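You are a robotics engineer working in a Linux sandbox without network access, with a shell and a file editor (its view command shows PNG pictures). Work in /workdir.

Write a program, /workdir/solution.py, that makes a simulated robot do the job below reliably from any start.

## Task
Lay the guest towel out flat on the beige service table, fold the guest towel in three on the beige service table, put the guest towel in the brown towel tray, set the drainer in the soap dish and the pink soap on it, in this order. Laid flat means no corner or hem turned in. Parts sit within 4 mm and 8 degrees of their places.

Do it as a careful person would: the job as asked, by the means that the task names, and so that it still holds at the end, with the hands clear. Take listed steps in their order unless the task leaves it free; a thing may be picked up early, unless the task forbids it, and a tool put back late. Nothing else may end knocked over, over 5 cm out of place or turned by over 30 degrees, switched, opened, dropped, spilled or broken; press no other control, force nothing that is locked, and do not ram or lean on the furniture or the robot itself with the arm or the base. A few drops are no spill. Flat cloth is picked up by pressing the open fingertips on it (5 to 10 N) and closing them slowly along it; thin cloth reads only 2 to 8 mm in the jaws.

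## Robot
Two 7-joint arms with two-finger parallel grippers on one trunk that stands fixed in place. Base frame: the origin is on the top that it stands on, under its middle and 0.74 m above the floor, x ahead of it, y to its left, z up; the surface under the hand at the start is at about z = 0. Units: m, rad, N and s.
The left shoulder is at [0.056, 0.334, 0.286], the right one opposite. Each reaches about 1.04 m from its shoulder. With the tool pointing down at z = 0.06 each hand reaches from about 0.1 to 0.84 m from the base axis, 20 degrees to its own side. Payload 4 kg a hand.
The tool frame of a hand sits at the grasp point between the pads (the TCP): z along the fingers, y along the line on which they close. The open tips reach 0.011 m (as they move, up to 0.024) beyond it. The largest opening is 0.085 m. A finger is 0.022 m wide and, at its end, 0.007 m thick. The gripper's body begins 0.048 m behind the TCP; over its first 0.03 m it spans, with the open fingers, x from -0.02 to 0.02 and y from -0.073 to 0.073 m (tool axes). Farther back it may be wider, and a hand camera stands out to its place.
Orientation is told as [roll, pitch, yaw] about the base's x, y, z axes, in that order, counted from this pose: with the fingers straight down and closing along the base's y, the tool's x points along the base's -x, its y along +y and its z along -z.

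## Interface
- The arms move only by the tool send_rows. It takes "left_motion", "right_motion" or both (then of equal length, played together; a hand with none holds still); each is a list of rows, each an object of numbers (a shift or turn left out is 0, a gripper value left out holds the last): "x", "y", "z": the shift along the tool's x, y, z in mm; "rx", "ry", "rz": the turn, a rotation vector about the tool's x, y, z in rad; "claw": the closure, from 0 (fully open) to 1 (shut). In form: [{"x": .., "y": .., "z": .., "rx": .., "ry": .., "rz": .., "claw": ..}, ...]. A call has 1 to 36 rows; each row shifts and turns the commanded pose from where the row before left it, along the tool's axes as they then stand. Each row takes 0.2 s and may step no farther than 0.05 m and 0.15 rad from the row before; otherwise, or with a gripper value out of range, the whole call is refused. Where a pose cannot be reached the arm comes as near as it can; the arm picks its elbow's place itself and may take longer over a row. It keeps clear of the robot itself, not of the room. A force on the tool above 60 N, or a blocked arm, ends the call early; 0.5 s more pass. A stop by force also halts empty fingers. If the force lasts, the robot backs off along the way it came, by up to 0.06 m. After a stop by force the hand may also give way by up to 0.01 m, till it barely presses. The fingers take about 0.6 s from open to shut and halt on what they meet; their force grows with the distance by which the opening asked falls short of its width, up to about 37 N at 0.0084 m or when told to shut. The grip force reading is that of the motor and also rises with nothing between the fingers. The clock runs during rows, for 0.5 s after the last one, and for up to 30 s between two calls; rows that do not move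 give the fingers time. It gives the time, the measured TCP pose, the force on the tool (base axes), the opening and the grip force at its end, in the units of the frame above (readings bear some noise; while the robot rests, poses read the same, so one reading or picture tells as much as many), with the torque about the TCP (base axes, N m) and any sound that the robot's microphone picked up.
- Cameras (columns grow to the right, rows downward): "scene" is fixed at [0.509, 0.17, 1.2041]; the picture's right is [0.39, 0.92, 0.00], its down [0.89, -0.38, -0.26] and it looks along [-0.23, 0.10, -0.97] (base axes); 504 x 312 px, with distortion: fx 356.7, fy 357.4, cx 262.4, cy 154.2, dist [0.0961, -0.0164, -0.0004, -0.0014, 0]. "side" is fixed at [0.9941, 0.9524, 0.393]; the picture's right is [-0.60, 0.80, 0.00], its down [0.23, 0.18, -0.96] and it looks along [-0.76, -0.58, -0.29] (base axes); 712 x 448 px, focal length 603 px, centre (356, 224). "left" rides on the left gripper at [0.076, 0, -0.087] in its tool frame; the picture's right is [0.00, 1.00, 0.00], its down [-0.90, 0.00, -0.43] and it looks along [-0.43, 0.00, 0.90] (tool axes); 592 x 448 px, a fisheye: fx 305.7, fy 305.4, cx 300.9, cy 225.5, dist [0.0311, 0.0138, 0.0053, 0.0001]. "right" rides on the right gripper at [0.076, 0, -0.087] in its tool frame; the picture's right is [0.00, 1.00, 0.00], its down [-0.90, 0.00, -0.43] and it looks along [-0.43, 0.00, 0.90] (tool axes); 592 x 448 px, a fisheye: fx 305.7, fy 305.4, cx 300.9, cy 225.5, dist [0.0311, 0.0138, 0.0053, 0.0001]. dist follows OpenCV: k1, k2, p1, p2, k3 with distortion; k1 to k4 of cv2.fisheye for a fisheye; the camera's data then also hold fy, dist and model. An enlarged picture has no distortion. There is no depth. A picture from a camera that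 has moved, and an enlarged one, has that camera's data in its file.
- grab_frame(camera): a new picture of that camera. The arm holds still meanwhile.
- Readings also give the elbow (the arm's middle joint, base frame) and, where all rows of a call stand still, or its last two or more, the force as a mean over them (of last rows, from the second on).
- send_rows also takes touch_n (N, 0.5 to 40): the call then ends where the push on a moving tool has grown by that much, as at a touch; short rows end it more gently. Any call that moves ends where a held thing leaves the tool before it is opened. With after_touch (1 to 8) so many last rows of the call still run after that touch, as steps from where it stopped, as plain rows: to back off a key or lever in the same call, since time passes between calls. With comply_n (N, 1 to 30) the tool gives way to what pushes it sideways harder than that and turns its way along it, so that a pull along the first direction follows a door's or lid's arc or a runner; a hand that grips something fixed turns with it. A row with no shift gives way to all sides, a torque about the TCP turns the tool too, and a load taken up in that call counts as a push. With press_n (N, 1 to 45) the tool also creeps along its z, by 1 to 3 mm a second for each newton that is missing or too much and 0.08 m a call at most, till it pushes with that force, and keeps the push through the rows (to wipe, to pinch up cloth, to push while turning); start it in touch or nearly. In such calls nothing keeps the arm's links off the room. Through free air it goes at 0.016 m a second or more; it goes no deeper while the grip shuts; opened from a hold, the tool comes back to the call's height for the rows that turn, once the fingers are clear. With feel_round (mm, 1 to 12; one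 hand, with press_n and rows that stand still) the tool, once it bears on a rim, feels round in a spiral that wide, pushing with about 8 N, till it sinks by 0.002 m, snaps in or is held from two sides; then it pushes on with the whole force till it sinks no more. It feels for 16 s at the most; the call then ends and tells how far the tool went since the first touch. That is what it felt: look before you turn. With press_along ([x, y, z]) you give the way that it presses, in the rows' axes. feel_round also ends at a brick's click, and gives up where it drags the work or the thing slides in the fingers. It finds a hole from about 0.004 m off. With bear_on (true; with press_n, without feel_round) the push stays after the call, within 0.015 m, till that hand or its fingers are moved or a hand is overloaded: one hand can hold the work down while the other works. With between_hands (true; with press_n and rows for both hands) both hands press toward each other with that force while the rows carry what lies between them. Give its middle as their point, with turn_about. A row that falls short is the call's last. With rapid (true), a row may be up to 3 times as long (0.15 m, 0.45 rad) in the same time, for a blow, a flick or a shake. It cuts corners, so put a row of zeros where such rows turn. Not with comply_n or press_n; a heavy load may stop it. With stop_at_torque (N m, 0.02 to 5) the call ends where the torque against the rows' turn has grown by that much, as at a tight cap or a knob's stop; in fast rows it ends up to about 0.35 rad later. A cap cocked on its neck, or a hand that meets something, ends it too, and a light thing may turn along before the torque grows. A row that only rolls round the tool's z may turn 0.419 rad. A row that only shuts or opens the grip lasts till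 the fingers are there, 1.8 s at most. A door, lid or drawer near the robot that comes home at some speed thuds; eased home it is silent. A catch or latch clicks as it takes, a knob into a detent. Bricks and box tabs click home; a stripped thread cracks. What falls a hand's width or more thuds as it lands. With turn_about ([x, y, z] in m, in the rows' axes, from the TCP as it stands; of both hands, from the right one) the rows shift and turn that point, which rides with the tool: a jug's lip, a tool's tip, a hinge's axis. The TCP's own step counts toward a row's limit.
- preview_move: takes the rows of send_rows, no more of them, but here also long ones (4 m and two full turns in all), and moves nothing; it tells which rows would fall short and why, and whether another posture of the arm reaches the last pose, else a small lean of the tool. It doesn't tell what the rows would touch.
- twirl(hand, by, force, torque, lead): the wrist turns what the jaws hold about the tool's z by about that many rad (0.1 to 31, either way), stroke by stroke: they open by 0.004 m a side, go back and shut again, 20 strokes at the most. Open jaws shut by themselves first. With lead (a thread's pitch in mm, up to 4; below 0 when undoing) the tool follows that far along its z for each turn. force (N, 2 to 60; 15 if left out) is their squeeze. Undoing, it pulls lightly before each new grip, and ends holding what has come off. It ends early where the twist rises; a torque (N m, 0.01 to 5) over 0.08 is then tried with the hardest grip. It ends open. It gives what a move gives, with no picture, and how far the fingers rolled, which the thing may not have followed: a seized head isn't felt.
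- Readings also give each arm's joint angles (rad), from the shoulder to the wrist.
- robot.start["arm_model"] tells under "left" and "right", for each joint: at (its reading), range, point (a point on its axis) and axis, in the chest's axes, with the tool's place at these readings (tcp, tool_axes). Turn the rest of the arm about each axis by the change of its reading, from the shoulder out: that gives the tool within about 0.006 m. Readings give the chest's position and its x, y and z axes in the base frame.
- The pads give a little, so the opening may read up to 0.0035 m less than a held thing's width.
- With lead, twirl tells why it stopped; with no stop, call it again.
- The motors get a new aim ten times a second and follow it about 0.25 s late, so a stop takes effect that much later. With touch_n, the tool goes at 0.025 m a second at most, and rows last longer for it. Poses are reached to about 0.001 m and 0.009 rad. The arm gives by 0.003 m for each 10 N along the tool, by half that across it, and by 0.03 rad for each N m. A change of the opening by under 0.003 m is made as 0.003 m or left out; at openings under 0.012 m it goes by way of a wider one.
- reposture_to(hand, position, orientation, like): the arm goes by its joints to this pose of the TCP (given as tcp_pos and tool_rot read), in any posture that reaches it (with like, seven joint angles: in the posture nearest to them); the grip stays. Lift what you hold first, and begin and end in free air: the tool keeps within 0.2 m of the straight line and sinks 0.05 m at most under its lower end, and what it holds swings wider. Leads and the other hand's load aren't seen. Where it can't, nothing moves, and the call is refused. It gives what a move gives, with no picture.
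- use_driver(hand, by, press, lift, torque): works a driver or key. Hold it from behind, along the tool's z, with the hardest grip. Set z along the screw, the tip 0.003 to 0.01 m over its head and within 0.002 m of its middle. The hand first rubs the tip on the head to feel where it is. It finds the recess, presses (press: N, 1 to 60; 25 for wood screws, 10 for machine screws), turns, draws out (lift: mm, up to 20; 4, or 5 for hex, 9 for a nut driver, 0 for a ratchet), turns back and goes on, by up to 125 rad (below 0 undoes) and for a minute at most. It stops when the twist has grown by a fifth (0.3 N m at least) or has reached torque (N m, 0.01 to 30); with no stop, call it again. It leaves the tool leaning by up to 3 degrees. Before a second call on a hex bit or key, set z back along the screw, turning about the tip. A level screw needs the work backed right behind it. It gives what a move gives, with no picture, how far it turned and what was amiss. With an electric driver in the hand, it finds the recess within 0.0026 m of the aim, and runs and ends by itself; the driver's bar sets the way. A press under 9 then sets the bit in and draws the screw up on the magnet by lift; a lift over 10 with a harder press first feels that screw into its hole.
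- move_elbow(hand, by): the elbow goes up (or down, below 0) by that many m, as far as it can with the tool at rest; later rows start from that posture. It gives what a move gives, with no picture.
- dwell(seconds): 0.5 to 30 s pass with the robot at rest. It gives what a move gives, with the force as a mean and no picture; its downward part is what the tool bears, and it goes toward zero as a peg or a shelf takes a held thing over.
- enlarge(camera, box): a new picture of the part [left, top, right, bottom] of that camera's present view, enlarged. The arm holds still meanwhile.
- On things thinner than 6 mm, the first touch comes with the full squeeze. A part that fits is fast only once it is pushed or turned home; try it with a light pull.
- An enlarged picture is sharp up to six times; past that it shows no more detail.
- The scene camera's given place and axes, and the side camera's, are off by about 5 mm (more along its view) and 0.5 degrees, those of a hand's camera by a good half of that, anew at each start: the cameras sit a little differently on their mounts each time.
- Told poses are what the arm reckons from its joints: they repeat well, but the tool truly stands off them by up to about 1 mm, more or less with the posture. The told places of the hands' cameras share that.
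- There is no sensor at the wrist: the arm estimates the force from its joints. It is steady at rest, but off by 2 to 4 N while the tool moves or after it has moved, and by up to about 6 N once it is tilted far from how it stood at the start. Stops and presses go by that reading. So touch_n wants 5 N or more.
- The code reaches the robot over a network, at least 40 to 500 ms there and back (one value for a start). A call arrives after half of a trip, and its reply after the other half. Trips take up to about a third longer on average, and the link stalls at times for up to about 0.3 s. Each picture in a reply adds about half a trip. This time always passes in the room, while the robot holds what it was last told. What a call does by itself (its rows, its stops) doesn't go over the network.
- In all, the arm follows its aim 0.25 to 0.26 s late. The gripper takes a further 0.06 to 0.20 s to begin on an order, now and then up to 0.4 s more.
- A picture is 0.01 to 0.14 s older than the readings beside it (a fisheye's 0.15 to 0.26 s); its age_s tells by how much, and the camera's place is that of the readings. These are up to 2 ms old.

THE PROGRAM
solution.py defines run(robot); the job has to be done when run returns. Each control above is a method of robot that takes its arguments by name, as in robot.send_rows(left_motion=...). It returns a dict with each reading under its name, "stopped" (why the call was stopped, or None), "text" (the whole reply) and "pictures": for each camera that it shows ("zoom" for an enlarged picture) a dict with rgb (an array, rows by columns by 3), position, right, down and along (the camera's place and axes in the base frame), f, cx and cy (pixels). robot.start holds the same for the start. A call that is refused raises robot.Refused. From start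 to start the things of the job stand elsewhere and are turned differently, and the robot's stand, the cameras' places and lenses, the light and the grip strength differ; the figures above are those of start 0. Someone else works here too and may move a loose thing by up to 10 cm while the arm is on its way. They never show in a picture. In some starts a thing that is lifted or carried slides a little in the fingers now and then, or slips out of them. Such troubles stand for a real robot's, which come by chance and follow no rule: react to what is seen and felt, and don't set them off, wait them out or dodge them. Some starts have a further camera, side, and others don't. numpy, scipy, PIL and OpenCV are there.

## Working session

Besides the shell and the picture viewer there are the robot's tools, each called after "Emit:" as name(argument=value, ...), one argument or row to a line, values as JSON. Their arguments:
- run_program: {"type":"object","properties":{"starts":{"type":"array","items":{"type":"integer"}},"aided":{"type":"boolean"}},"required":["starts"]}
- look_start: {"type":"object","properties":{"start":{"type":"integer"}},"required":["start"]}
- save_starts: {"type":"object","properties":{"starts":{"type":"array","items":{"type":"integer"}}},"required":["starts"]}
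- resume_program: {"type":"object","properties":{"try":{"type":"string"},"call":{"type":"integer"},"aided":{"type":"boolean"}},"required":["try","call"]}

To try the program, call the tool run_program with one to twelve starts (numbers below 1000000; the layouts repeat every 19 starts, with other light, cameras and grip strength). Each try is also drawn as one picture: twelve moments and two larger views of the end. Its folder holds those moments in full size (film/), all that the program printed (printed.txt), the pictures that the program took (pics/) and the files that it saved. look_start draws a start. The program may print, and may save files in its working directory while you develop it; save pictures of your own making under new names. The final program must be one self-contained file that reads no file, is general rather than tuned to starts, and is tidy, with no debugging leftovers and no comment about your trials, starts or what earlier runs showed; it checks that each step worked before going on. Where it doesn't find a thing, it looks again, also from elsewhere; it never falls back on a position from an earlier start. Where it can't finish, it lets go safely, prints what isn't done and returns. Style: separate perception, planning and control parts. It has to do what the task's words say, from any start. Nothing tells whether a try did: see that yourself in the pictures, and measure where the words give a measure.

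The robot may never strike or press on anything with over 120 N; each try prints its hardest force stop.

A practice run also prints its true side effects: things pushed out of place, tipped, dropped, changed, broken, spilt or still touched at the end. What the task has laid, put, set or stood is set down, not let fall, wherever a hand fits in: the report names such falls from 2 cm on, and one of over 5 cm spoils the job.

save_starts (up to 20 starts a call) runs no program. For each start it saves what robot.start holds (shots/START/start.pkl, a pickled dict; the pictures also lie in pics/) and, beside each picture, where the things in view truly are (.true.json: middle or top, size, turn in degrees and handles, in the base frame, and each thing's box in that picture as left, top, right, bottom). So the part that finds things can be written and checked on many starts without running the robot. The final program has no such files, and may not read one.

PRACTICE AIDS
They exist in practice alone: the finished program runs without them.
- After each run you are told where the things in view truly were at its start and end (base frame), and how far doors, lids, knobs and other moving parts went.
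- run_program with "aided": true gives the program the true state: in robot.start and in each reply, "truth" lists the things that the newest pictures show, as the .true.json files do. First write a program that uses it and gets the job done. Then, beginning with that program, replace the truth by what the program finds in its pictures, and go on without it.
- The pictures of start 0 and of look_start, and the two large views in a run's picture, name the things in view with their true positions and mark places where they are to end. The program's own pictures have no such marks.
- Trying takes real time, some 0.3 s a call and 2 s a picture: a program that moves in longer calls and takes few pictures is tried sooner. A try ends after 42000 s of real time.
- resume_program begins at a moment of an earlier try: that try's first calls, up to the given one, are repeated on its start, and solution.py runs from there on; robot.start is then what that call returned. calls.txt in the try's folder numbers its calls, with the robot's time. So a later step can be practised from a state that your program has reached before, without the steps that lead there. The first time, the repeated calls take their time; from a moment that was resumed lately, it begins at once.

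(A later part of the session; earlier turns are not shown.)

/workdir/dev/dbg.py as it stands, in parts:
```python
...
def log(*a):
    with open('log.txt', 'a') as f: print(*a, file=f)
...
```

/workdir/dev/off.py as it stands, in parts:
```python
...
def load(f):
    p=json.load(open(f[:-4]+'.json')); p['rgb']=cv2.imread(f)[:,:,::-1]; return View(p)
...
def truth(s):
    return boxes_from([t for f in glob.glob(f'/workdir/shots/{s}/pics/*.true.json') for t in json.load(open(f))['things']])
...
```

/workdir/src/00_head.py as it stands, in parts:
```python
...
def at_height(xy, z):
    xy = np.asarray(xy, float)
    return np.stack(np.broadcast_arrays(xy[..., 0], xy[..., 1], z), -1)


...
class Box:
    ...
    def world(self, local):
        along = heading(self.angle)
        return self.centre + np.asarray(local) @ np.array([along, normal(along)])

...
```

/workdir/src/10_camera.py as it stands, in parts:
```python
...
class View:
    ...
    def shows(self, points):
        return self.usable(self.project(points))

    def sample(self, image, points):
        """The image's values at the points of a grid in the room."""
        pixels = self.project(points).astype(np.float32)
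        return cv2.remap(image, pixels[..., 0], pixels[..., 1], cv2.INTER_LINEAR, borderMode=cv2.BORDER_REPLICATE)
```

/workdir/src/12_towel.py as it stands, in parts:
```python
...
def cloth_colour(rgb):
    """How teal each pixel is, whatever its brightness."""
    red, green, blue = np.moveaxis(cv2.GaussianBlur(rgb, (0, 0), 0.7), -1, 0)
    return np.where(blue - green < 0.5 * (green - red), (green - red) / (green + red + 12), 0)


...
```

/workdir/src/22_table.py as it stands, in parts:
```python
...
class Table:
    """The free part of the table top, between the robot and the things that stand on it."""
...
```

View /workdir/view/m.jpg

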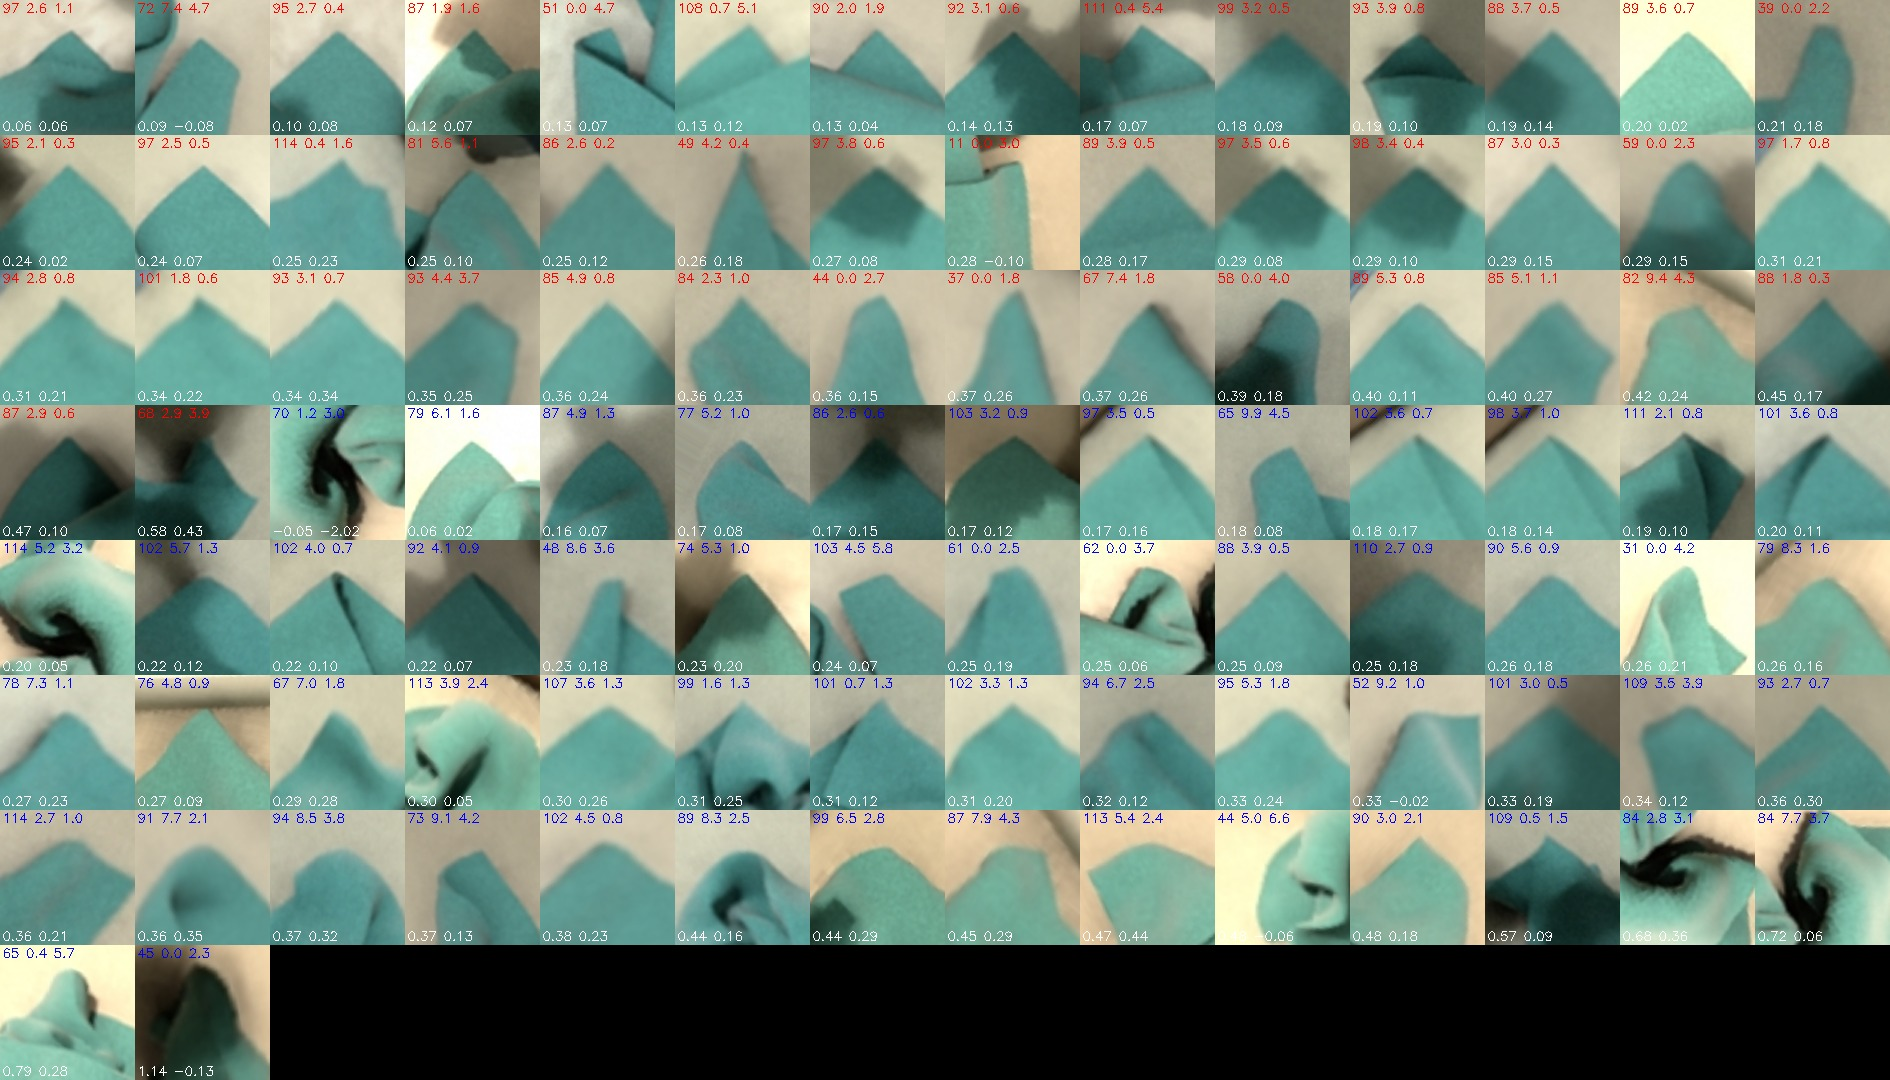

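```bash
cd /workdir; cat > dev/t3.py <<'E'
exec(open('/workdir/dev/off.py').read())
from collections import defaultdict
S=defaultdict(list)
def feat(c): c=c+4.0; return np.stack([np.log(c[...,0]/c[...,1]),np.log(c[...,2]/c[...,1]),np.log(c[...,1])],-1)
files=[(s,f'/workdir/shots/{s}/pics/000_{c}.png') for s in range(19) for c in ('scene','right','left')]
files+=[(s,f) for s in (1,2,5,7,14,18) for f in sorted(glob.glob(f'/workdir/runs/012_start{s}/pics/*t.png'))[2:12]]
for s,f in files:
    v=load(f); B=truth(s); T=Table([B[n] for n in ('tub','towel tray','soap tray')])
    def take(xy,z):
        P=at_height(xy,z); ok=v.shows(P)&(((P-v.place)@v.axes[2])>0)
        return feat(v.sample(v.rgb,P[ok][None])[0]) if ok.mean()>0.5 else None
    P=at_height(T.cells[::4,::4][T.rooms[::4,::4]>0.03],0); ok=v.shows(P)
    if ok.sum()<60: continue
    c=v.sample(v.rgb,P[ok][None])[0]; c=c[cloth_colour(c[None])[0]<0.05]; F=feat(c); F=F[F[:,2]>np.percentile(F[:,2],40)]; ref=np.median(F,0); S['table'].append(ref)
    g=np.stack(np.meshgrid(np.linspace(-1,1,9),np.linspace(-1,1,9)),-1).reshape(-1,2)
    for n,xy,z in (('brown',B['towel tray'].world(g*[.15,.09]),.004),('blue',B['soap tray'].world(g*[.004,.05]+[0,0])*0+np.vstack([B['soap'].world(g[:41]*[.005,.015]+[.05,0]),B['soap'].world(g[:40]*[.005,.015]-[.05,0])]),.004),('soap',B['soap'].world(g*[.02,.01]),.026),('drainer',B['drainer'].world(g*[.035,.018]),.024),('dish',B['dish'].world(g*[.035,.018]),.008)):
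        F=take(xy,z)
        if F is not None: m=np.median(F,0); S[n+('_s' if 'scene' in f else '_h')].append(np.r_[m-ref,m])
for k in sorted(S):
    A=np.array(S[k]); print(k,len(A)); print(np.percentile(A,[0,10,25,50,75,90,100],axis=0).T.round(2))
E
python3 dev/t3.py
```

```text
Traceback (most recent call last):
  File "/workdir/dev/t3.py", line 16, in <module>
    for n,xy,z in (('brown',B['towel tray'].world(g*[.15,.09]),.004),('blue',B['soap tray'].world(g*[.004,.05]+[0,0])*0+np.vstack([B['soap'].world(g[:41]*[.005,.015]+[.05,0]),B['soap'].world(g[:40]*[.005,.015]-[.05,0])]),.004),('soap',B['soap'].world(g*[.02,.01]),.026),('drainer',B['drainer'].world(g*[.035,.018]),.024),('dish',B['dish'].world(g*[.035,.018]),.008)):
                                                                                                                                                                                                                                                                                                                                         ~^^^^^^^^
KeyError: 'dish'
```

```bash
cd /workdir; ls; wc -l src/* dev/* tools/*; cat build.sh; nproc; free -g
```

```text
__pycache__
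build.sh
dev
pics
runs
shots
solution.py
src
start0
tools
view
  155 src/00_head.py
   64 src/10_camera.py
  101 src/12_towel.py
  189 src/20_kinematics.py
  124 src/22_table.py
  174 src/24_planner.py
  139 src/30_control.py
  113 src/40_job.py
   98 dev/base.py
   96 dev/base2.py
   67 dev/dbg.py
   15 dev/e1.py
   16 dev/e2.py
    6 dev/e3.py
   11 dev/e4.py
    7 dev/e5.py
   28 dev/e6.py
   20 dev/e7.py
   21 dev/e8.py
   34 dev/kin.py
   27 dev/off.py
    5 dev/r1.py
   16 dev/t1.py
   32 dev/t2.py
   20 dev/t3.py
   14 tools/mont.py
    8 tools/pics.py
   21 tools/top.py
   10 tools/tops.py
 1631 total
#!/bin/bash
cd /workdir; cat src/*.py "$@" > solution.py; python3 -m py_compile solution.py && wc -l solution.py
2
               total        used        free      shared  buff/cache   available
Mem:               3           0           3           0           0           3
Swap:              0           0           0
```

```bash
cd /workdir; cat src/00_head.py src/10_camera.py src/12_towel.py
```

```text
"""Lay out, fold and stow the guest towel, then stack the drainer and the soap in the dish.

Parts: geometry, perception (pictures to places), planning (places to hand paths),
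control (hand paths to robot calls) and the job, which runs and checks the steps.
Units are m, rad and N, in the base frame.
"""
import itertools
import math
from dataclasses import dataclass, replace

import cv2
import numpy as np
from scipy import ndimage, optimize
from scipy.spatial import ConvexHull, cKDTree
from scipy.spatial.transform import Rotation

HANDS = ("left", "right")
BASES = {"left": np.array([0.06, 0.33]), "right": np.array([0.06, -0.33])}
OPEN = 0.085

# Length, width and height of the things.
TOWEL_LENGTH, TOWEL_WIDTH = 0.40, 0.30
SIZES = {
    "tub": (0.26, 0.135, 0.065),
    "towel tray": (0.35, 0.23, 0.022),
    "soap tray": (0.26, 0.14, 0.012),
    "dish": (0.11, 0.07, 0.016),
    "drainer": (0.097, 0.057, 0.02),
    "soap": (0.066, 0.042, 0.022),
}
TRAY_FLOOR = 0.004


class Setback(Exception):
    """A step did not go as planned; the job looks again and tries anew."""


# ======================================================================================
# Geometry
# ======================================================================================

# A hand's pose is a vector: the place of its shut fingertips, yaw, lean and the gap between the
# pads. The lean is the level direction in which the fingers point, scaled by their tilt.
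XY, Z, YAW, LEAN, GAP = slice(0, 2), 2, 3, slice(4, 6), 6
FINGERS_DOWN = np.diag([-1.0, 1.0, -1.0])
TCP_TO_TIP = 0.0245


def heading(angle):
    return np.stack([np.cos(angle), np.sin(angle)], -1)


def bearing(vector):
    return np.arctan2(vector[..., 1], vector[..., 0])


def norm(vector):
    return np.linalg.norm(vector, axis=-1)


def unit(vector):
    return vector / np.maximum(norm(vector), 1e-9)[..., None]


def normal(vector):
    return np.stack([-vector[..., 1], vector[..., 0]], -1)


def turned(vector, angle):
    angle = np.asarray(angle)[..., None]
    return np.cos(angle) * vector + np.sin(angle) * normal(vector)


def cross(a, b):
    return a[..., 0] * b[..., 1] - a[..., 1] * b[..., 0]


def nearest_turn(angle, reference, period=math.pi):
    """The angle, shifted by whole periods to lie nearest to the reference."""
    return angle + period * np.round((reference - angle) / period)


def at_height(xy, z):
    xy = np.asarray(xy, float)
    return np.stack(np.broadcast_arrays(xy[..., 0], xy[..., 1], z), -1)


def turn_matrices(rotation_vectors):
    flat = Rotation.from_rotvec(np.reshape(rotation_vectors, (-1, 3))).as_matrix()
    return flat.reshape(np.shape(rotation_vectors)[:-1] + (3, 3))


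def pose(xy, z, yaw, gap, lean=(0.0, 0.0)):
    xy, lean = np.asarray(xy, float), np.asarray(lean, float)
    parts = xy[..., 0], xy[..., 1], z, yaw, lean[..., 0], lean[..., 1], gap
    return np.stack(np.broadcast_arrays(*parts), -1).astype(float)


def altered(poses, shift=(0.0, 0.0), rise=0.0, turn=0.0, z=None, gap=None):
    """A copy of the poses, shifted and turned, or with another height or gap."""
    return pose(poses[..., XY] + shift, poses[..., Z] + rise if z is None else z,
                poses[..., YAW] + turn, poses[..., GAP] if gap is None else gap, poses[..., LEAN])


def tool_axes(poses):
    """The tool's x, y and z axes, as columns."""
    lean = turn_matrices(at_height(-normal(poses[..., LEAN]), 0.0))
    return lean @ turn_matrices(poses[..., YAW, None] * [0, 0, 1]) @ FINGERS_DOWN


def tip_rise(gap):
    """How far the fingertips draw back as they swing open on their links."""
    return 0.0569 - np.sqrt(0.05715 ** 2 - (gap / 2 - 0.0053) ** 2)


@dataclass(frozen=True)
class Box:
    """An upright box; its length lies along the angle."""
    centre: np.ndarray
    angle: float
    length: float
    width: float
    top: float = 0.0

    def world(self, local):
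        along = heading(self.angle)
        return self.centre + np.asarray(local) @ np.array([along, normal(along)])

    def local(self, xy):
        along = heading(self.angle)
        return (np.asarray(xy)[..., :2] - self.centre) @ np.array([along, normal(along)]).T

    def corners(self, margin=0.0):
        half = np.array([self.length, self.width]) / 2 + margin
        return self.world(half * [(1, 1), (-1, 1), (-1, -1), (1, -1)])

    def distance(self, xy):
        """Level distance from the outline, below zero inside."""
        out = np.abs(self.local(xy)) - (self.length / 2, self.width / 2)
        return norm(np.maximum(out, 0)) + np.minimum(out.max(-1), 0)


def rim_walls(box, thickness=0.004):
    """The four walls of an open box."""
    corners = box.corners(-thickness / 2)
    return [Box((a + b) / 2, bearing(b - a), norm(b - a), thickness, box.top)
            for a, b in zip(corners, np.roll(corners, -1, 0))]


def ring(corners, step=0.02):
    """Points all along the sides of a polygon."""
    corners = np.asarray(corners, float)
    sides = zip(corners, np.roll(corners, -1, 0))
    return np.vstack([np.linspace(a, b, max(1, math.ceil(norm(b - a) / step)), endpoint=False)
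                      for a, b in sides])


# ======================================================================================
# Perception: cameras
# ======================================================================================

def clear_of_fingers(x, y):
    """Whether a hand camera's picture point, in focal lengths, is clear of the open fingers."""
    finger = (np.abs(x) > 0.30) & (y > 0.10 + 0.7 * np.maximum(np.abs(x) - 0.47, 0))
    return ~finger & (y < 0.5)


class View:
    """A picture with the geometry of its camera."""

    def __init__(self, picture):
        self.rgb = np.asarray(picture["rgb"])[..., :3].astype(np.float32)
        self.place = np.array(picture["position"], float)
        left, _, right = np.linalg.svd(np.array([picture[k] for k in ("right", "down", "along")], float))
        self.axes = left @ right
        self.focal = np.array([picture["f"], picture.get("fy") or picture["f"]], float)
        self.centre = np.array([picture["cx"], picture["cy"]], float)
        self.size = np.array(self.rgb.shape[1::-1])
        self.fisheye = picture.get("model") == "fisheye"
        self.bend = np.zeros(5) if picture.get("dist") is None else np.array(picture["dist"], float)

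    def _distort(self, flat):
        square = np.minimum((flat ** 2).sum(-1, keepdims=True), 3.0)
        if self.fisheye:
            return flat * np.polyval([*self.bend[3::-1], 1], square)
        k1, k2, p1, p2, k3 = self.bend
        skew = np.array([p2, p1])
        return flat * (np.polyval([k3, k2, k1, 1], square) + 2 * (flat @ skew)[..., None]) + square * skew

    def project(self, points):
        local = (np.asarray(points) - self.place) @ self.axes.T
        if self.fisheye:
            flat = unit(local[..., :2]) * np.arctan2(norm(local[..., :2]), local[..., 2])[..., None]
        else:
            flat = local[..., :2] / np.maximum(local[..., 2:], 1e-6)
        return self._distort(flat) * self.focal + self.centre

    def on_plane(self, pixels, z):
        """Where the pixels' rays meet the level plane at that height."""
        flat = seen = (np.asarray(pixels, float) - self.centre) / self.focal
        for _ in range(12):
            flat = flat + 0.8 * (seen - self._distort(flat))
        if self.fisheye:
            flat = unit(flat) * np.tan(np.minimum(norm(flat), 1.5))[..., None]
        rays = at_height(flat, 1.0) @ self.axes
        return self.place[XY] + rays[..., XY] * ((z - self.place[Z]) / np.minimum(rays[..., Z], -0.05))[..., None]

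    def usable(self, pixels, border=3):
        inside = ((pixels >= border) & (pixels <= self.size - 1 - border)).all(-1)
        flat = (pixels - self.centre) / self.focal
        return inside & clear_of_fingers(flat[..., 0], flat[..., 1]) if self.fisheye else inside

    def shows(self, points):
        return self.usable(self.project(points))

    def sample(self, image, points):
        """The image's values at the points of a grid in the room."""
        pixels = self.project(points).astype(np.float32)
        return cv2.remap(image, pixels[..., 0], pixels[..., 1], cv2.INTER_LINEAR, borderMode=cv2.BORDER_REPLICATE)


# ======================================================================================
# Perception: the towel
# ======================================================================================

CLOTH_THICKNESS = 0.005


def cloth_colour(rgb):
    """How teal each pixel is, whatever its brightness."""
    red, green, blue = np.moveaxis(cv2.GaussianBlur(rgb, (0, 0), 0.7), -1, 0)
    return np.where(blue - green < 0.5 * (green - red), (green - red) / (green + red + 12), 0)


@dataclass(frozen=True)
class Tip:
    """A pointed place of an outline, with the directions of the two edges that leave it."""
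    index: int
    place: np.ndarray
    ahead: np.ndarray
    behind: np.ndarray

    @property
    def angle(self):
        return math.acos(np.clip(self.ahead @ self.behind, -1, 1))

    @property
    def inward(self):
        return unit(self.ahead + self.behind)


class Outline:
    """The towel's silhouette on the table: a point every millimetre, anticlockwise."""

    def __init__(self, points, seen):
        self.points, self.seen = points, seen
        self.whole = seen.all()
        self.polygon = points.astype(np.float32)
        self.area = cv2.contourArea(self.polygon)
        self.centre = points.mean(0)
        centre, sides, degrees = cv2.minAreaRect(self.polygon)
        self.box = Box(np.array(centre), math.radians(degrees + 90 * (sides[1] > sides[0])), max(sides), min(sides))

    @classmethod
    def find(cls, view, z=CLOTH_THICKNESS):
        """The outline of the largest patch of cloth in a view, or None."""
        zoom = 2
        teal = cv2.resize(cloth_colour(view.rgb), None, fx=zoom, fy=zoom) > 0.11
        mask = cv2.morphologyEx(teal.astype(np.uint8), cv2.MORPH_OPEN, np.ones((5, 5), np.uint8))
        patches = cv2.findContours(mask, cv2.RETR_EXTERNAL, cv2.CHAIN_APPROX_NONE)[0]
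        patch = max(patches, key=cv2.contourArea, default=None)
        if patch is None or cv2.contourArea(patch) < 1000:
            return None
        pixels = ndimage.gaussian_filter1d((patch[:, 0] + 0.5) / zoom - 0.5, 2.5, axis=0, mode="wrap")
        points = view.on_plane(pixels, z)
        if cross(points, np.roll(points, -1, 0)).sum() < 0:
            points = points[::-1]
        points = np.vstack([points, points[:1]])
        run = np.r_[0, np.cumsum(norm(np.diff(points, axis=0)))]
        points = np.stack([np.interp(np.arange(0, run[-1], 0.001), run, axis) for axis in points.T], -1)
        return cls(points, view.shows(at_height(points, z))) if len(points) > 200 else None

    def depth(self, xy):
        """How far a point lies inside the outline."""
        return cv2.pointPolygonTest(self.polygon, (float(xy[0]), float(xy[1])), True)

    def stretch(self, first, last):
        """The points from one index on to another."""
        return self.points[(first + np.arange((last - first) % len(self.points) + 1)) % len(self.points)]

    def tips(self):
        back, on = self.points - np.roll(self.points, 22, 0), np.roll(self.points, -22, 0) - self.points
        turn = np.arctan2(cross(back, on), (back * on).sum(-1))
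        tips = []
        for i in np.flatnonzero((turn > 0.6) & (turn == ndimage.maximum_filter1d(turn, 41, mode="wrap"))):
            (a, ahead), (b, behind) = fit_line(self.stretch(i + 8, i + 42)), fit_line(self.stretch(i - 42, i - 8)[::-1])
            place = meeting(a, ahead, b, behind)
            tips.append(Tip(i, place if norm(place - self.points[i]) < 0.012 else self.points[i], ahead, behind))
        return tips

    def shift_to(self, later, near, reach=0.07):
        """The shift that lays the part near a place on a later outline, or None if none does."""
        part = self.points[::4][norm(self.points[::4] - near) < reach]
        if len(part) < 5 or later is None or not later.seen.any():
            return None
        shifts = (np.indices((31, 31)).reshape(2, -1).T - 15) * 0.0015
        gaps = cKDTree(later.points[later.seen]).query(part + shifts[:, None], distance_upper_bound=0.02)[0]
        costs = np.minimum(gaps, 0.008).mean(1) + 0.03 * norm(shifts)
        return shifts[costs.argmin()] if costs.min() < 0.005 else None


def fit_line(points):
    """A point on the best straight line, and its direction from the first point to the last."""
    middle = points.mean(0)
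    direction = np.linalg.svd(points - middle, full_matrices=False)[2][0]
    return middle, direction * math.copysign(1, direction @ (points[-1] - points[0]))


def meeting(a, a_direction, b, b_direction):
    return a + a_direction * cross(b - a, b_direction) / (cross(a_direction, b_direction) or 1e-9)
```

```bash
cd /workdir; cat src/20_kinematics.py src/22_table.py
```

```text
# ======================================================================================
# Planning: the robot's body
# ======================================================================================

SHOULDER_HEIGHT, UPPER_ARM, FOREARM, WRIST_TO_TIP = 0.286, 0.421, 0.314, 0.335
CAMERA_PLACE = np.array([0.076, 0.0, -0.087 - TCP_TO_TIP])
CAMERA_AXES = np.array([[0.0, 1.0, 0.0], [-0.903, 0.0, -0.43], [-0.43, 0.0, 0.903]])

# Balls that cover a hand (from the TCP): x, y, share of the gap added to y, z and radius.
FINGER_BALLS = [(0, 0.004, 0.5, 0.010, 0.012), (0, 0.008, 0.5, -0.012, 0.015),
                (0, 0.030, 0.25, -0.040, 0.022), (0, 0.048, 0, -0.068, 0.025),
                (0.055, 0.025, 0, -0.170, 0.030)]
HAND_BALLS = np.array(
    [(x, side * y, side * share, z, r) for x, y, share, z, r in FINGER_BALLS for side in (1, -1)]
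    + [(0.076, 0, 0, -0.100, 0.026), (-0.045, 0, 0, -0.100, 0.028), (0, 0, 0, -0.085, 0.040),
       (0, 0, 0, -0.130, 0.045), (0, 0, 0, -0.180, 0.048), (0, 0, 0, -0.240, 0.055),
       (0, 0, 0, -0.310, 0.060)])
FINGER_COUNT, HAND_COUNT = 4, len(HAND_BALLS)
FOREARM_SHARES, UPPER_ARM_SHARES = np.array([0.25, 0.5, 0.75]), np.linspace(0, 0.8, 5)
BALL_RADII = np.r_[HAND_BALLS[:, 4], [0.055] * 3, [0.067] * 5]

# Balls that cover the arms' columns and the leaning pole between them: x, y, z and radius.
FIXED_BALLS = np.array(
    [(*base, z, r) for base in BASES.values()
     for z, r in ((0.03, 0.052), (0.09, 0.052), (0.15, 0.052), (0.22, 0.06), (0.286, 0.067))]
    + [(0, 0, 0.03, 0.05), (0.025, 0, 0.09, 0.04), (-0.05, 0, 0.1, 0.045)]
    + [(-0.27 * rise, 0, 0.1 + rise, 0.03) for rise in np.arange(0.04, 0.9, 0.05)])


def other(hand):
    return HANDS[1 - HANDS.index(hand)]


def easy_yaw(hand, xy):
    """The yaw that centres the wrist in its range: the camera faces away from the shoulder."""
    return bearing(np.asarray(xy) - BASES[hand]) + math.pi


def least_lean(hand, xy, z, towards=None):
    """The smallest lean that lets the arm reach a place with its joints off their ends.

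    The fingers lean along the line `towards`, or else along the line from the shoulder.
    """
    offset = np.asarray(xy, float) - BASES[hand]
    towards = unit(offset) if towards is None else towards + 0 * offset
    tilts = np.arange(25) // 2 * 0.1 * (-1.0) ** np.arange(25)
    level, down = np.sin(tilts)[:, None] * towards[..., None, :], np.cos(tilts)
    wrist = offset[..., None, :] - WRIST_TO_TIP * level
    out, up = norm(wrist), np.asarray(z)[..., None] + WRIST_TO_TIP * down - SHOULDER_HEIGHT
    span = np.hypot(out, up)
    bend = (span ** 2 - UPPER_ARM ** 2 + FOREARM ** 2) / (2 * span * FOREARM)
    forearm = np.arctan2(up, out) - np.arccos(np.clip(bend, -1, 1))
    straightness = np.cos(forearm) * (unit(wrist) * level).sum(-1) - np.sin(forearm) * down
    fine = (span > 0.275) & (span < 0.70) & (out > 0.13) & (straightness > math.cos(1.8))
    return tilts[fine.argmax(-1)][..., None] * towards


def air_pose(hand, xy, z, yaw, gap):
    return pose(xy, z, yaw, gap, least_lean(hand, xy, z))


def ball_gaps(centres, radii, other_centres, other_radii):
    """Surface distances between two sets of balls, for a batch of placements."""
    squares = ((centres ** 2).sum(-1)[..., None] + (other_centres ** 2).sum(-1)[..., None, :]
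               - 2 * centres @ np.swapaxes(other_centres, -1, -2))
    return np.sqrt(np.maximum(squares, 0)) - radii[:, None] - other_radii


class Arm:
    """One arm's kinematics, for a batch of postures at a time."""

    def __init__(self, start, hand):
        model, chest = start["arm_model"][hand], np.array(start["chest position"])
        self.zero, self.limits = np.array(model["at"]), np.array(model["range"])
        self.points, self.axes = np.array(model["point"]) + chest, unit(np.array(model["axis"]))
        self.tool = np.array(model["tool_axes"]).T
        self.tip = np.array(model["tcp"]) + chest + TCP_TO_TIP * self.tool[:, 2]
        self.spins = np.cross(self.axes[:, None], -np.eye(3))

    def forward(self, joints):
        """The fingertips' place, the tool's axes, and a point on and the axis of each joint."""
        angles = (joints - self.zero)[..., None, None]
        turns = np.eye(3) + np.sin(angles) * self.spins + (1 - np.cos(angles)) * (self.spins @ self.spins)
        frame, point = turns[:, 0], np.broadcast_to(self.points[0], (len(joints), 3))
        points, axes = [point], [frame @ self.axes[0]]
        for i in range(1, 7):
            point = point + frame @ (self.points[i] - self.points[i - 1])
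            frame = frame @ turns[:, i]
            points.append(point)
            axes.append(frame @ self.axes[i])
        tip = point + frame @ (self.tip - self.points[6])
        return tip, frame @ self.tool, np.stack(points, 1), np.stack(axes, 1)

    def follow(self, joints, poses, rounds=2):
        """Step to the poses by the least joint motion, as the robot does; also the miss."""
        goal = tool_axes(poses)
        for _ in range(rounds):
            tip, frame, points, axes = self.forward(joints)
            twist = np.cross(frame, goal, axis=1).sum(-1) / 2
            error = np.hstack([poses[:, :3] - tip, 0.3 * twist])
            columns = np.concatenate([np.cross(axes, tip[:, None] - points), 0.3 * axes], -1)
            gram = np.swapaxes(columns, 1, 2) @ columns + 2e-5 * np.eye(6)
            joints = joints + np.clip((columns @ np.linalg.solve(gram, error[..., None]))[..., 0], -0.7, 0.7)
        return joints, norm(error)

    def balls(self, joints, gaps):
        tip, frame, points, _ = self.forward(joints)
        local = np.tile(HAND_BALLS[:, [0, 1, 3]] - (0, 0, TCP_TO_TIP), (len(joints), 1, 1))
        local[..., 1] += HAND_BALLS[:, 2] * np.reshape(gaps, (-1, 1))
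        shoulder, elbow, wrist = points[:, 1:2], points[:, 3:4], points[:, 5:6]
        return np.hstack([tip[:, None] + local @ np.swapaxes(frame, 1, 2),
                          wrist + FOREARM_SHARES[:, None] * (elbow - wrist),
                          elbow + UPPER_ARM_SHARES[:, None] * (shoulder - elbow)])


def stage(**paths):
    """Waypoints for one or both hands, as arrays of candidates by waypoints by pose."""
    return {hand: np.stack(np.broadcast_arrays(*[np.atleast_2d(p) for p in path]), 1)
            for hand, path in paths.items()}


def rows_between(start, end, step=0.045, turn=0.14):
    change = end - start
    return np.maximum(norm(change[..., :3]) / step, 1.05 * norm(change[..., 3:6]) / turn)


class Rehearsal:
    """Plays candidate paths on the arm models and rates them for reach, room and time."""

    def __init__(self, arms, joints, poses, solids, count):
        self.arms, self.solids = arms, solids
        self.joints = {h: np.tile(joints[h], (count, 1)) for h in HANDS}
        self.poses = {h: np.tile(poses[h], (count, 1)) for h in HANDS}
        self.balls = {h: arms[h].balls(self.joints[h], self.poses[h][:, GAP]) for h in HANDS}
        self.alive = np.arange(count)
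        self.strain, self.rows = np.zeros(count), np.zeros(count)
        self.excuse = np.minimum(self._room(HANDS)[0] - 0.003, 0)

    def _room(self, hands):
        """The least room to the things on the table, and to the table and the robot."""
        things = [np.full(len(self.alive), 1.0)]
        robot = [ball_gaps(self.balls["left"], BALL_RADII, self.balls["right"], BALL_RADII).min((1, 2))]
        for hand in hands:
            balls, radii = self.balls[hand][:, :HAND_COUNT + 3], BALL_RADII[:HAND_COUNT + 3]
            robot.append(ball_gaps(balls, radii, FIXED_BALLS[:, :3], FIXED_BALLS[:, 3]).min((1, 2)))
            robot.append((balls[..., 2] - radii)[:, FINGER_COUNT:].min(1) + 0.01)
            if (balls[..., 2] - radii).min() < 0.1:
                for box in self.solids:
                    away = np.hypot(np.maximum(box.distance(balls), 0), np.maximum(balls[..., 2] - box.top, 0))
                    things.append((away - radii).min(1))
        return np.min(things, 0), np.min(robot, 0)

    def _step(self, poses):
        fine, strain = np.ones(len(self.alive), bool), np.zeros(len(self.alive))
        for hand, target in poses.items():
            arm = self.arms[hand]
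            joints, miss = arm.follow(self.joints[hand], target)
            slack = np.minimum(joints - arm.limits[:, 0], arm.limits[:, 1] - joints).min(1)
            slack = np.minimum(slack, joints[:, 3] - 0.25)
            fine &= (miss < 0.025) & (slack > 0.03)
            strain += np.maximum(1 - slack / 0.2, 0) ** 2 + 0.15 * joints[:, 2] ** 2
            self.joints[hand], self.poses[hand] = joints, target
            self.balls[hand] = arm.balls(joints, target[:, GAP])
        things, robot = self._room(poses)
        strain += np.maximum(1 - things / 0.015, 0) ** 2 + 2 * np.maximum(1 - robot / 0.04, 0) ** 2
        self.strain = np.maximum(self.strain, strain)
        return fine & (things > self.excuse) & (robot > 0)

    def play(self, paths):
        """Play one stage; the candidates that fail in it drop out."""
        for k in range(max(path.shape[1] for path in paths.values())):
            if not len(self.alive):
                return
            starts = dict(self.poses)
            ends = {h: path[self.alive % len(path), min(k, path.shape[1] - 1)] for h, path in paths.items()}
            rows = np.max([rows_between(starts[h], ends[h]) for h in ends], 0)
            steps, fine = max(1, math.ceil(rows.max() / 1.3)), np.ones(len(self.alive), bool)
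            for i in range(1, steps + 1):
                fine &= self._step({h: starts[h] + (ends[h] - starts[h]) * i / steps for h in ends})
            self.rows += rows
            for name in ("alive", "strain", "rows", "excuse"):
                setattr(self, name, getattr(self, name)[fine])
            for state in (self.joints, self.poses, self.balls):
                state.update({h: state[h][fine] for h in HANDS})

    def costs(self):
        return self.strain + 0.01 * self.rows


# ======================================================================================
# Planning: where the towel can lie, and where to take hold of it
# ======================================================================================

class Table:
    """The free part of the table top, between the robot and the things that stand on it."""
    CELL = 0.005

    def __init__(self, boxes):
        posts = [*BASES.values(), np.zeros(2)]
        corners = np.vstack([box.corners() for box in boxes] + posts)
        self.origin = corners.min(0) - 0.08
        counts = ((corners.max(0) + 0.08 - self.origin) / self.CELL).astype(int)
        self.cells = self.origin + self.CELL * np.moveaxis(np.indices(counts), 0, -1)
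        hull = ConvexHull(corners).equations
        self.rooms = np.min([0.025 - (self.cells @ hull[:, :2].T + hull[:, 2]).max(-1)]
                            + [box.distance(self.cells) for box in boxes]
                            + [norm(self.cells - post) - 0.05 for post in posts], 0)

    def room(self, xy):
        """The distance to the nearest thing or to the end of the known top."""
        index = np.rint((xy - self.origin) / self.CELL).astype(int)
        return self.rooms[np.clip(index[..., 0], 0, self.rooms.shape[0] - 1),
                          np.clip(index[..., 1], 0, self.rooms.shape[1] - 1)]

    def places(self, shape, count, wanted=0.03):
        """A spread of the roomiest origins and angles for a shape, with a cost for crowding."""
        origins = self.cells[::2, ::2][self.rooms[::2, ::2] > 0]
        points, found = ring(shape, 0.04), []
        for angle in np.arange(48) * math.pi / 24:
            rooms = self.room(origins[:, None] + turned(points, angle)).min(1)
            for rank in range(4):
                best = rooms.argmax()
                found.append((*origins[best], angle, rooms[best], rank))
                rooms[norm(origins - origins[best]) < 0.04] = -1.0
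        found = np.array(found)
        crowding = np.maximum(1 - found[:, 3] / wanted, 0) ** 2
        order = np.argsort(crowding + 0.05 * found[:, 4] + 0.2 * (np.arange(len(found)) // 4 % 2))[:count]
        return found[order, :2], found[order, 2], crowding[order]


@dataclass(frozen=True)
class Grip:
    """A pinch on the cloth: its middle, the way from it into the cloth, and its width."""
    spot: np.ndarray
    inward: float
    gap: float
    above: float = 0.025


@dataclass(frozen=True)
class Hold:
    """A way to hold the towel up: the grips, how far the cloth hangs and where it then lies.

    The shape is counted from the middle of the grips, with x along the way the hands drag it.
    """
    name: str
    grips: tuple
    hang: float
    shape: tuple
    neat: bool = False


DRAG = 0.04
CORNER_GAP, CORNER_DEPTH, CORNER_INSET = 0.05, 0.02, 0.02
GATHERED = CORNER_DEPTH + CORNER_GAP / 2
DIAGONAL = math.hypot(TOWEL_LENGTH, TOWEL_WIDTH)


def trail(hang, front, back, ahead=0.02):
    """The ground that cloth of these half-widths sweeps as it is dragged out."""
    return (ahead, front), (-hang - DRAG, back), (-hang - DRAG, -back), (ahead, -front)


def edge_grips(first, second):
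    """Grips near two corners that follow each other anticlockwise, closing across their edge."""
    along = unit(second - first)
    return tuple(Grip(corner + side * CORNER_INSET * along + CORNER_DEPTH * normal(along),
                      bearing(normal(along)), CORNER_GAP) for corner, side in ((first, 1), (second, -1)))


def edge_holds(outline):
    """Holds by two corners of one edge, the likeliest first."""
    tips, rated = [tip for tip in outline.tips() if tip.angle < math.radians(125)], []
    for first, second in itertools.permutations(tips, 2):
        along, length = unit(second.place - first.place), norm(second.place - first.place)
        bow = cross(along, outline.stretch(first.index, second.index) - first.place)
        for side, hang in ((TOWEL_WIDTH, TOWEL_LENGTH), (TOWEL_LENGTH, TOWEL_WIDTH)):
            flaws = [(length - side) / (0.02 if length > side else 0.04), bow.min() / 0.02, bow.max() / 0.04,
                     (first.angle - math.pi / 2) / 1.0, (second.angle - math.pi / 2) / 1.0]
            doubt = np.square(flaws).sum() + 0.3 * (side > hang)
            if doubt < 1.5:
                rated.append((doubt, Hold("edge", edge_grips(first.place, second.place), hang - GATHERED,
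                                          trail(hang - GATHERED, side / 2, side / 2, GATHERED), neat=True)))
    return [hold for _, hold in sorted(rated, key=lambda pair: pair[0])]


def diagonal_holds(outline):
    """Holds by two tips that lie about a diagonal apart, closing across the line between them."""
    pairs = sorted(itertools.combinations(outline.tips(), 2), key=lambda p: -norm(p[0].place - p[1].place))
    holds, hang = [], TOWEL_LENGTH * TOWEL_WIDTH / DIAGONAL
    for pair in pairs[:2]:
        line = pair[1].place - pair[0].place
        if norm(line) > 0.85 * DIAGONAL:
            grips = tuple(Grip(tip.place + 0.028 * tip.inward, bearing(normal(line)), 0.06) for tip in pair)
            holds.append(Hold("diagonal", grips, hang, trail(hang, norm(line) / 2, 0.1)))
    return holds


def tip_holds(outline, away_from):
    """Holds by one tip; the farther from where the towel last hung, the likelier a corner."""
    tips = sorted(outline.tips(), key=lambda tip: 0.05 * abs(tip.angle - math.pi / 2) - norm(tip.place - away_from))
    hang = DIAGONAL - 0.035
    return [Hold("tip", (Grip(tip.place + 0.022 * tip.inward, bearing(tip.inward), 0.05),), hang,
                 trail(hang, 0.05, 0.08)) for tip in tips]


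def bunch_holds(outline, middle, angle):
    """Holds by a wide pinch into the heap, along a line and nearer to its ends if that can be."""
    spots = [middle + offset * heading(angle) for offset in (0.05, -0.05, 0.025, -0.025, 0.0)]
    return [Hold("bunch", (Grip(spot, angle, 0.07, above=0.05),), TOWEL_LENGTH, trail(TOWEL_LENGTH, 0.06, 0.09))
            for spot in spots if outline.depth(spot) > 0.015]
```

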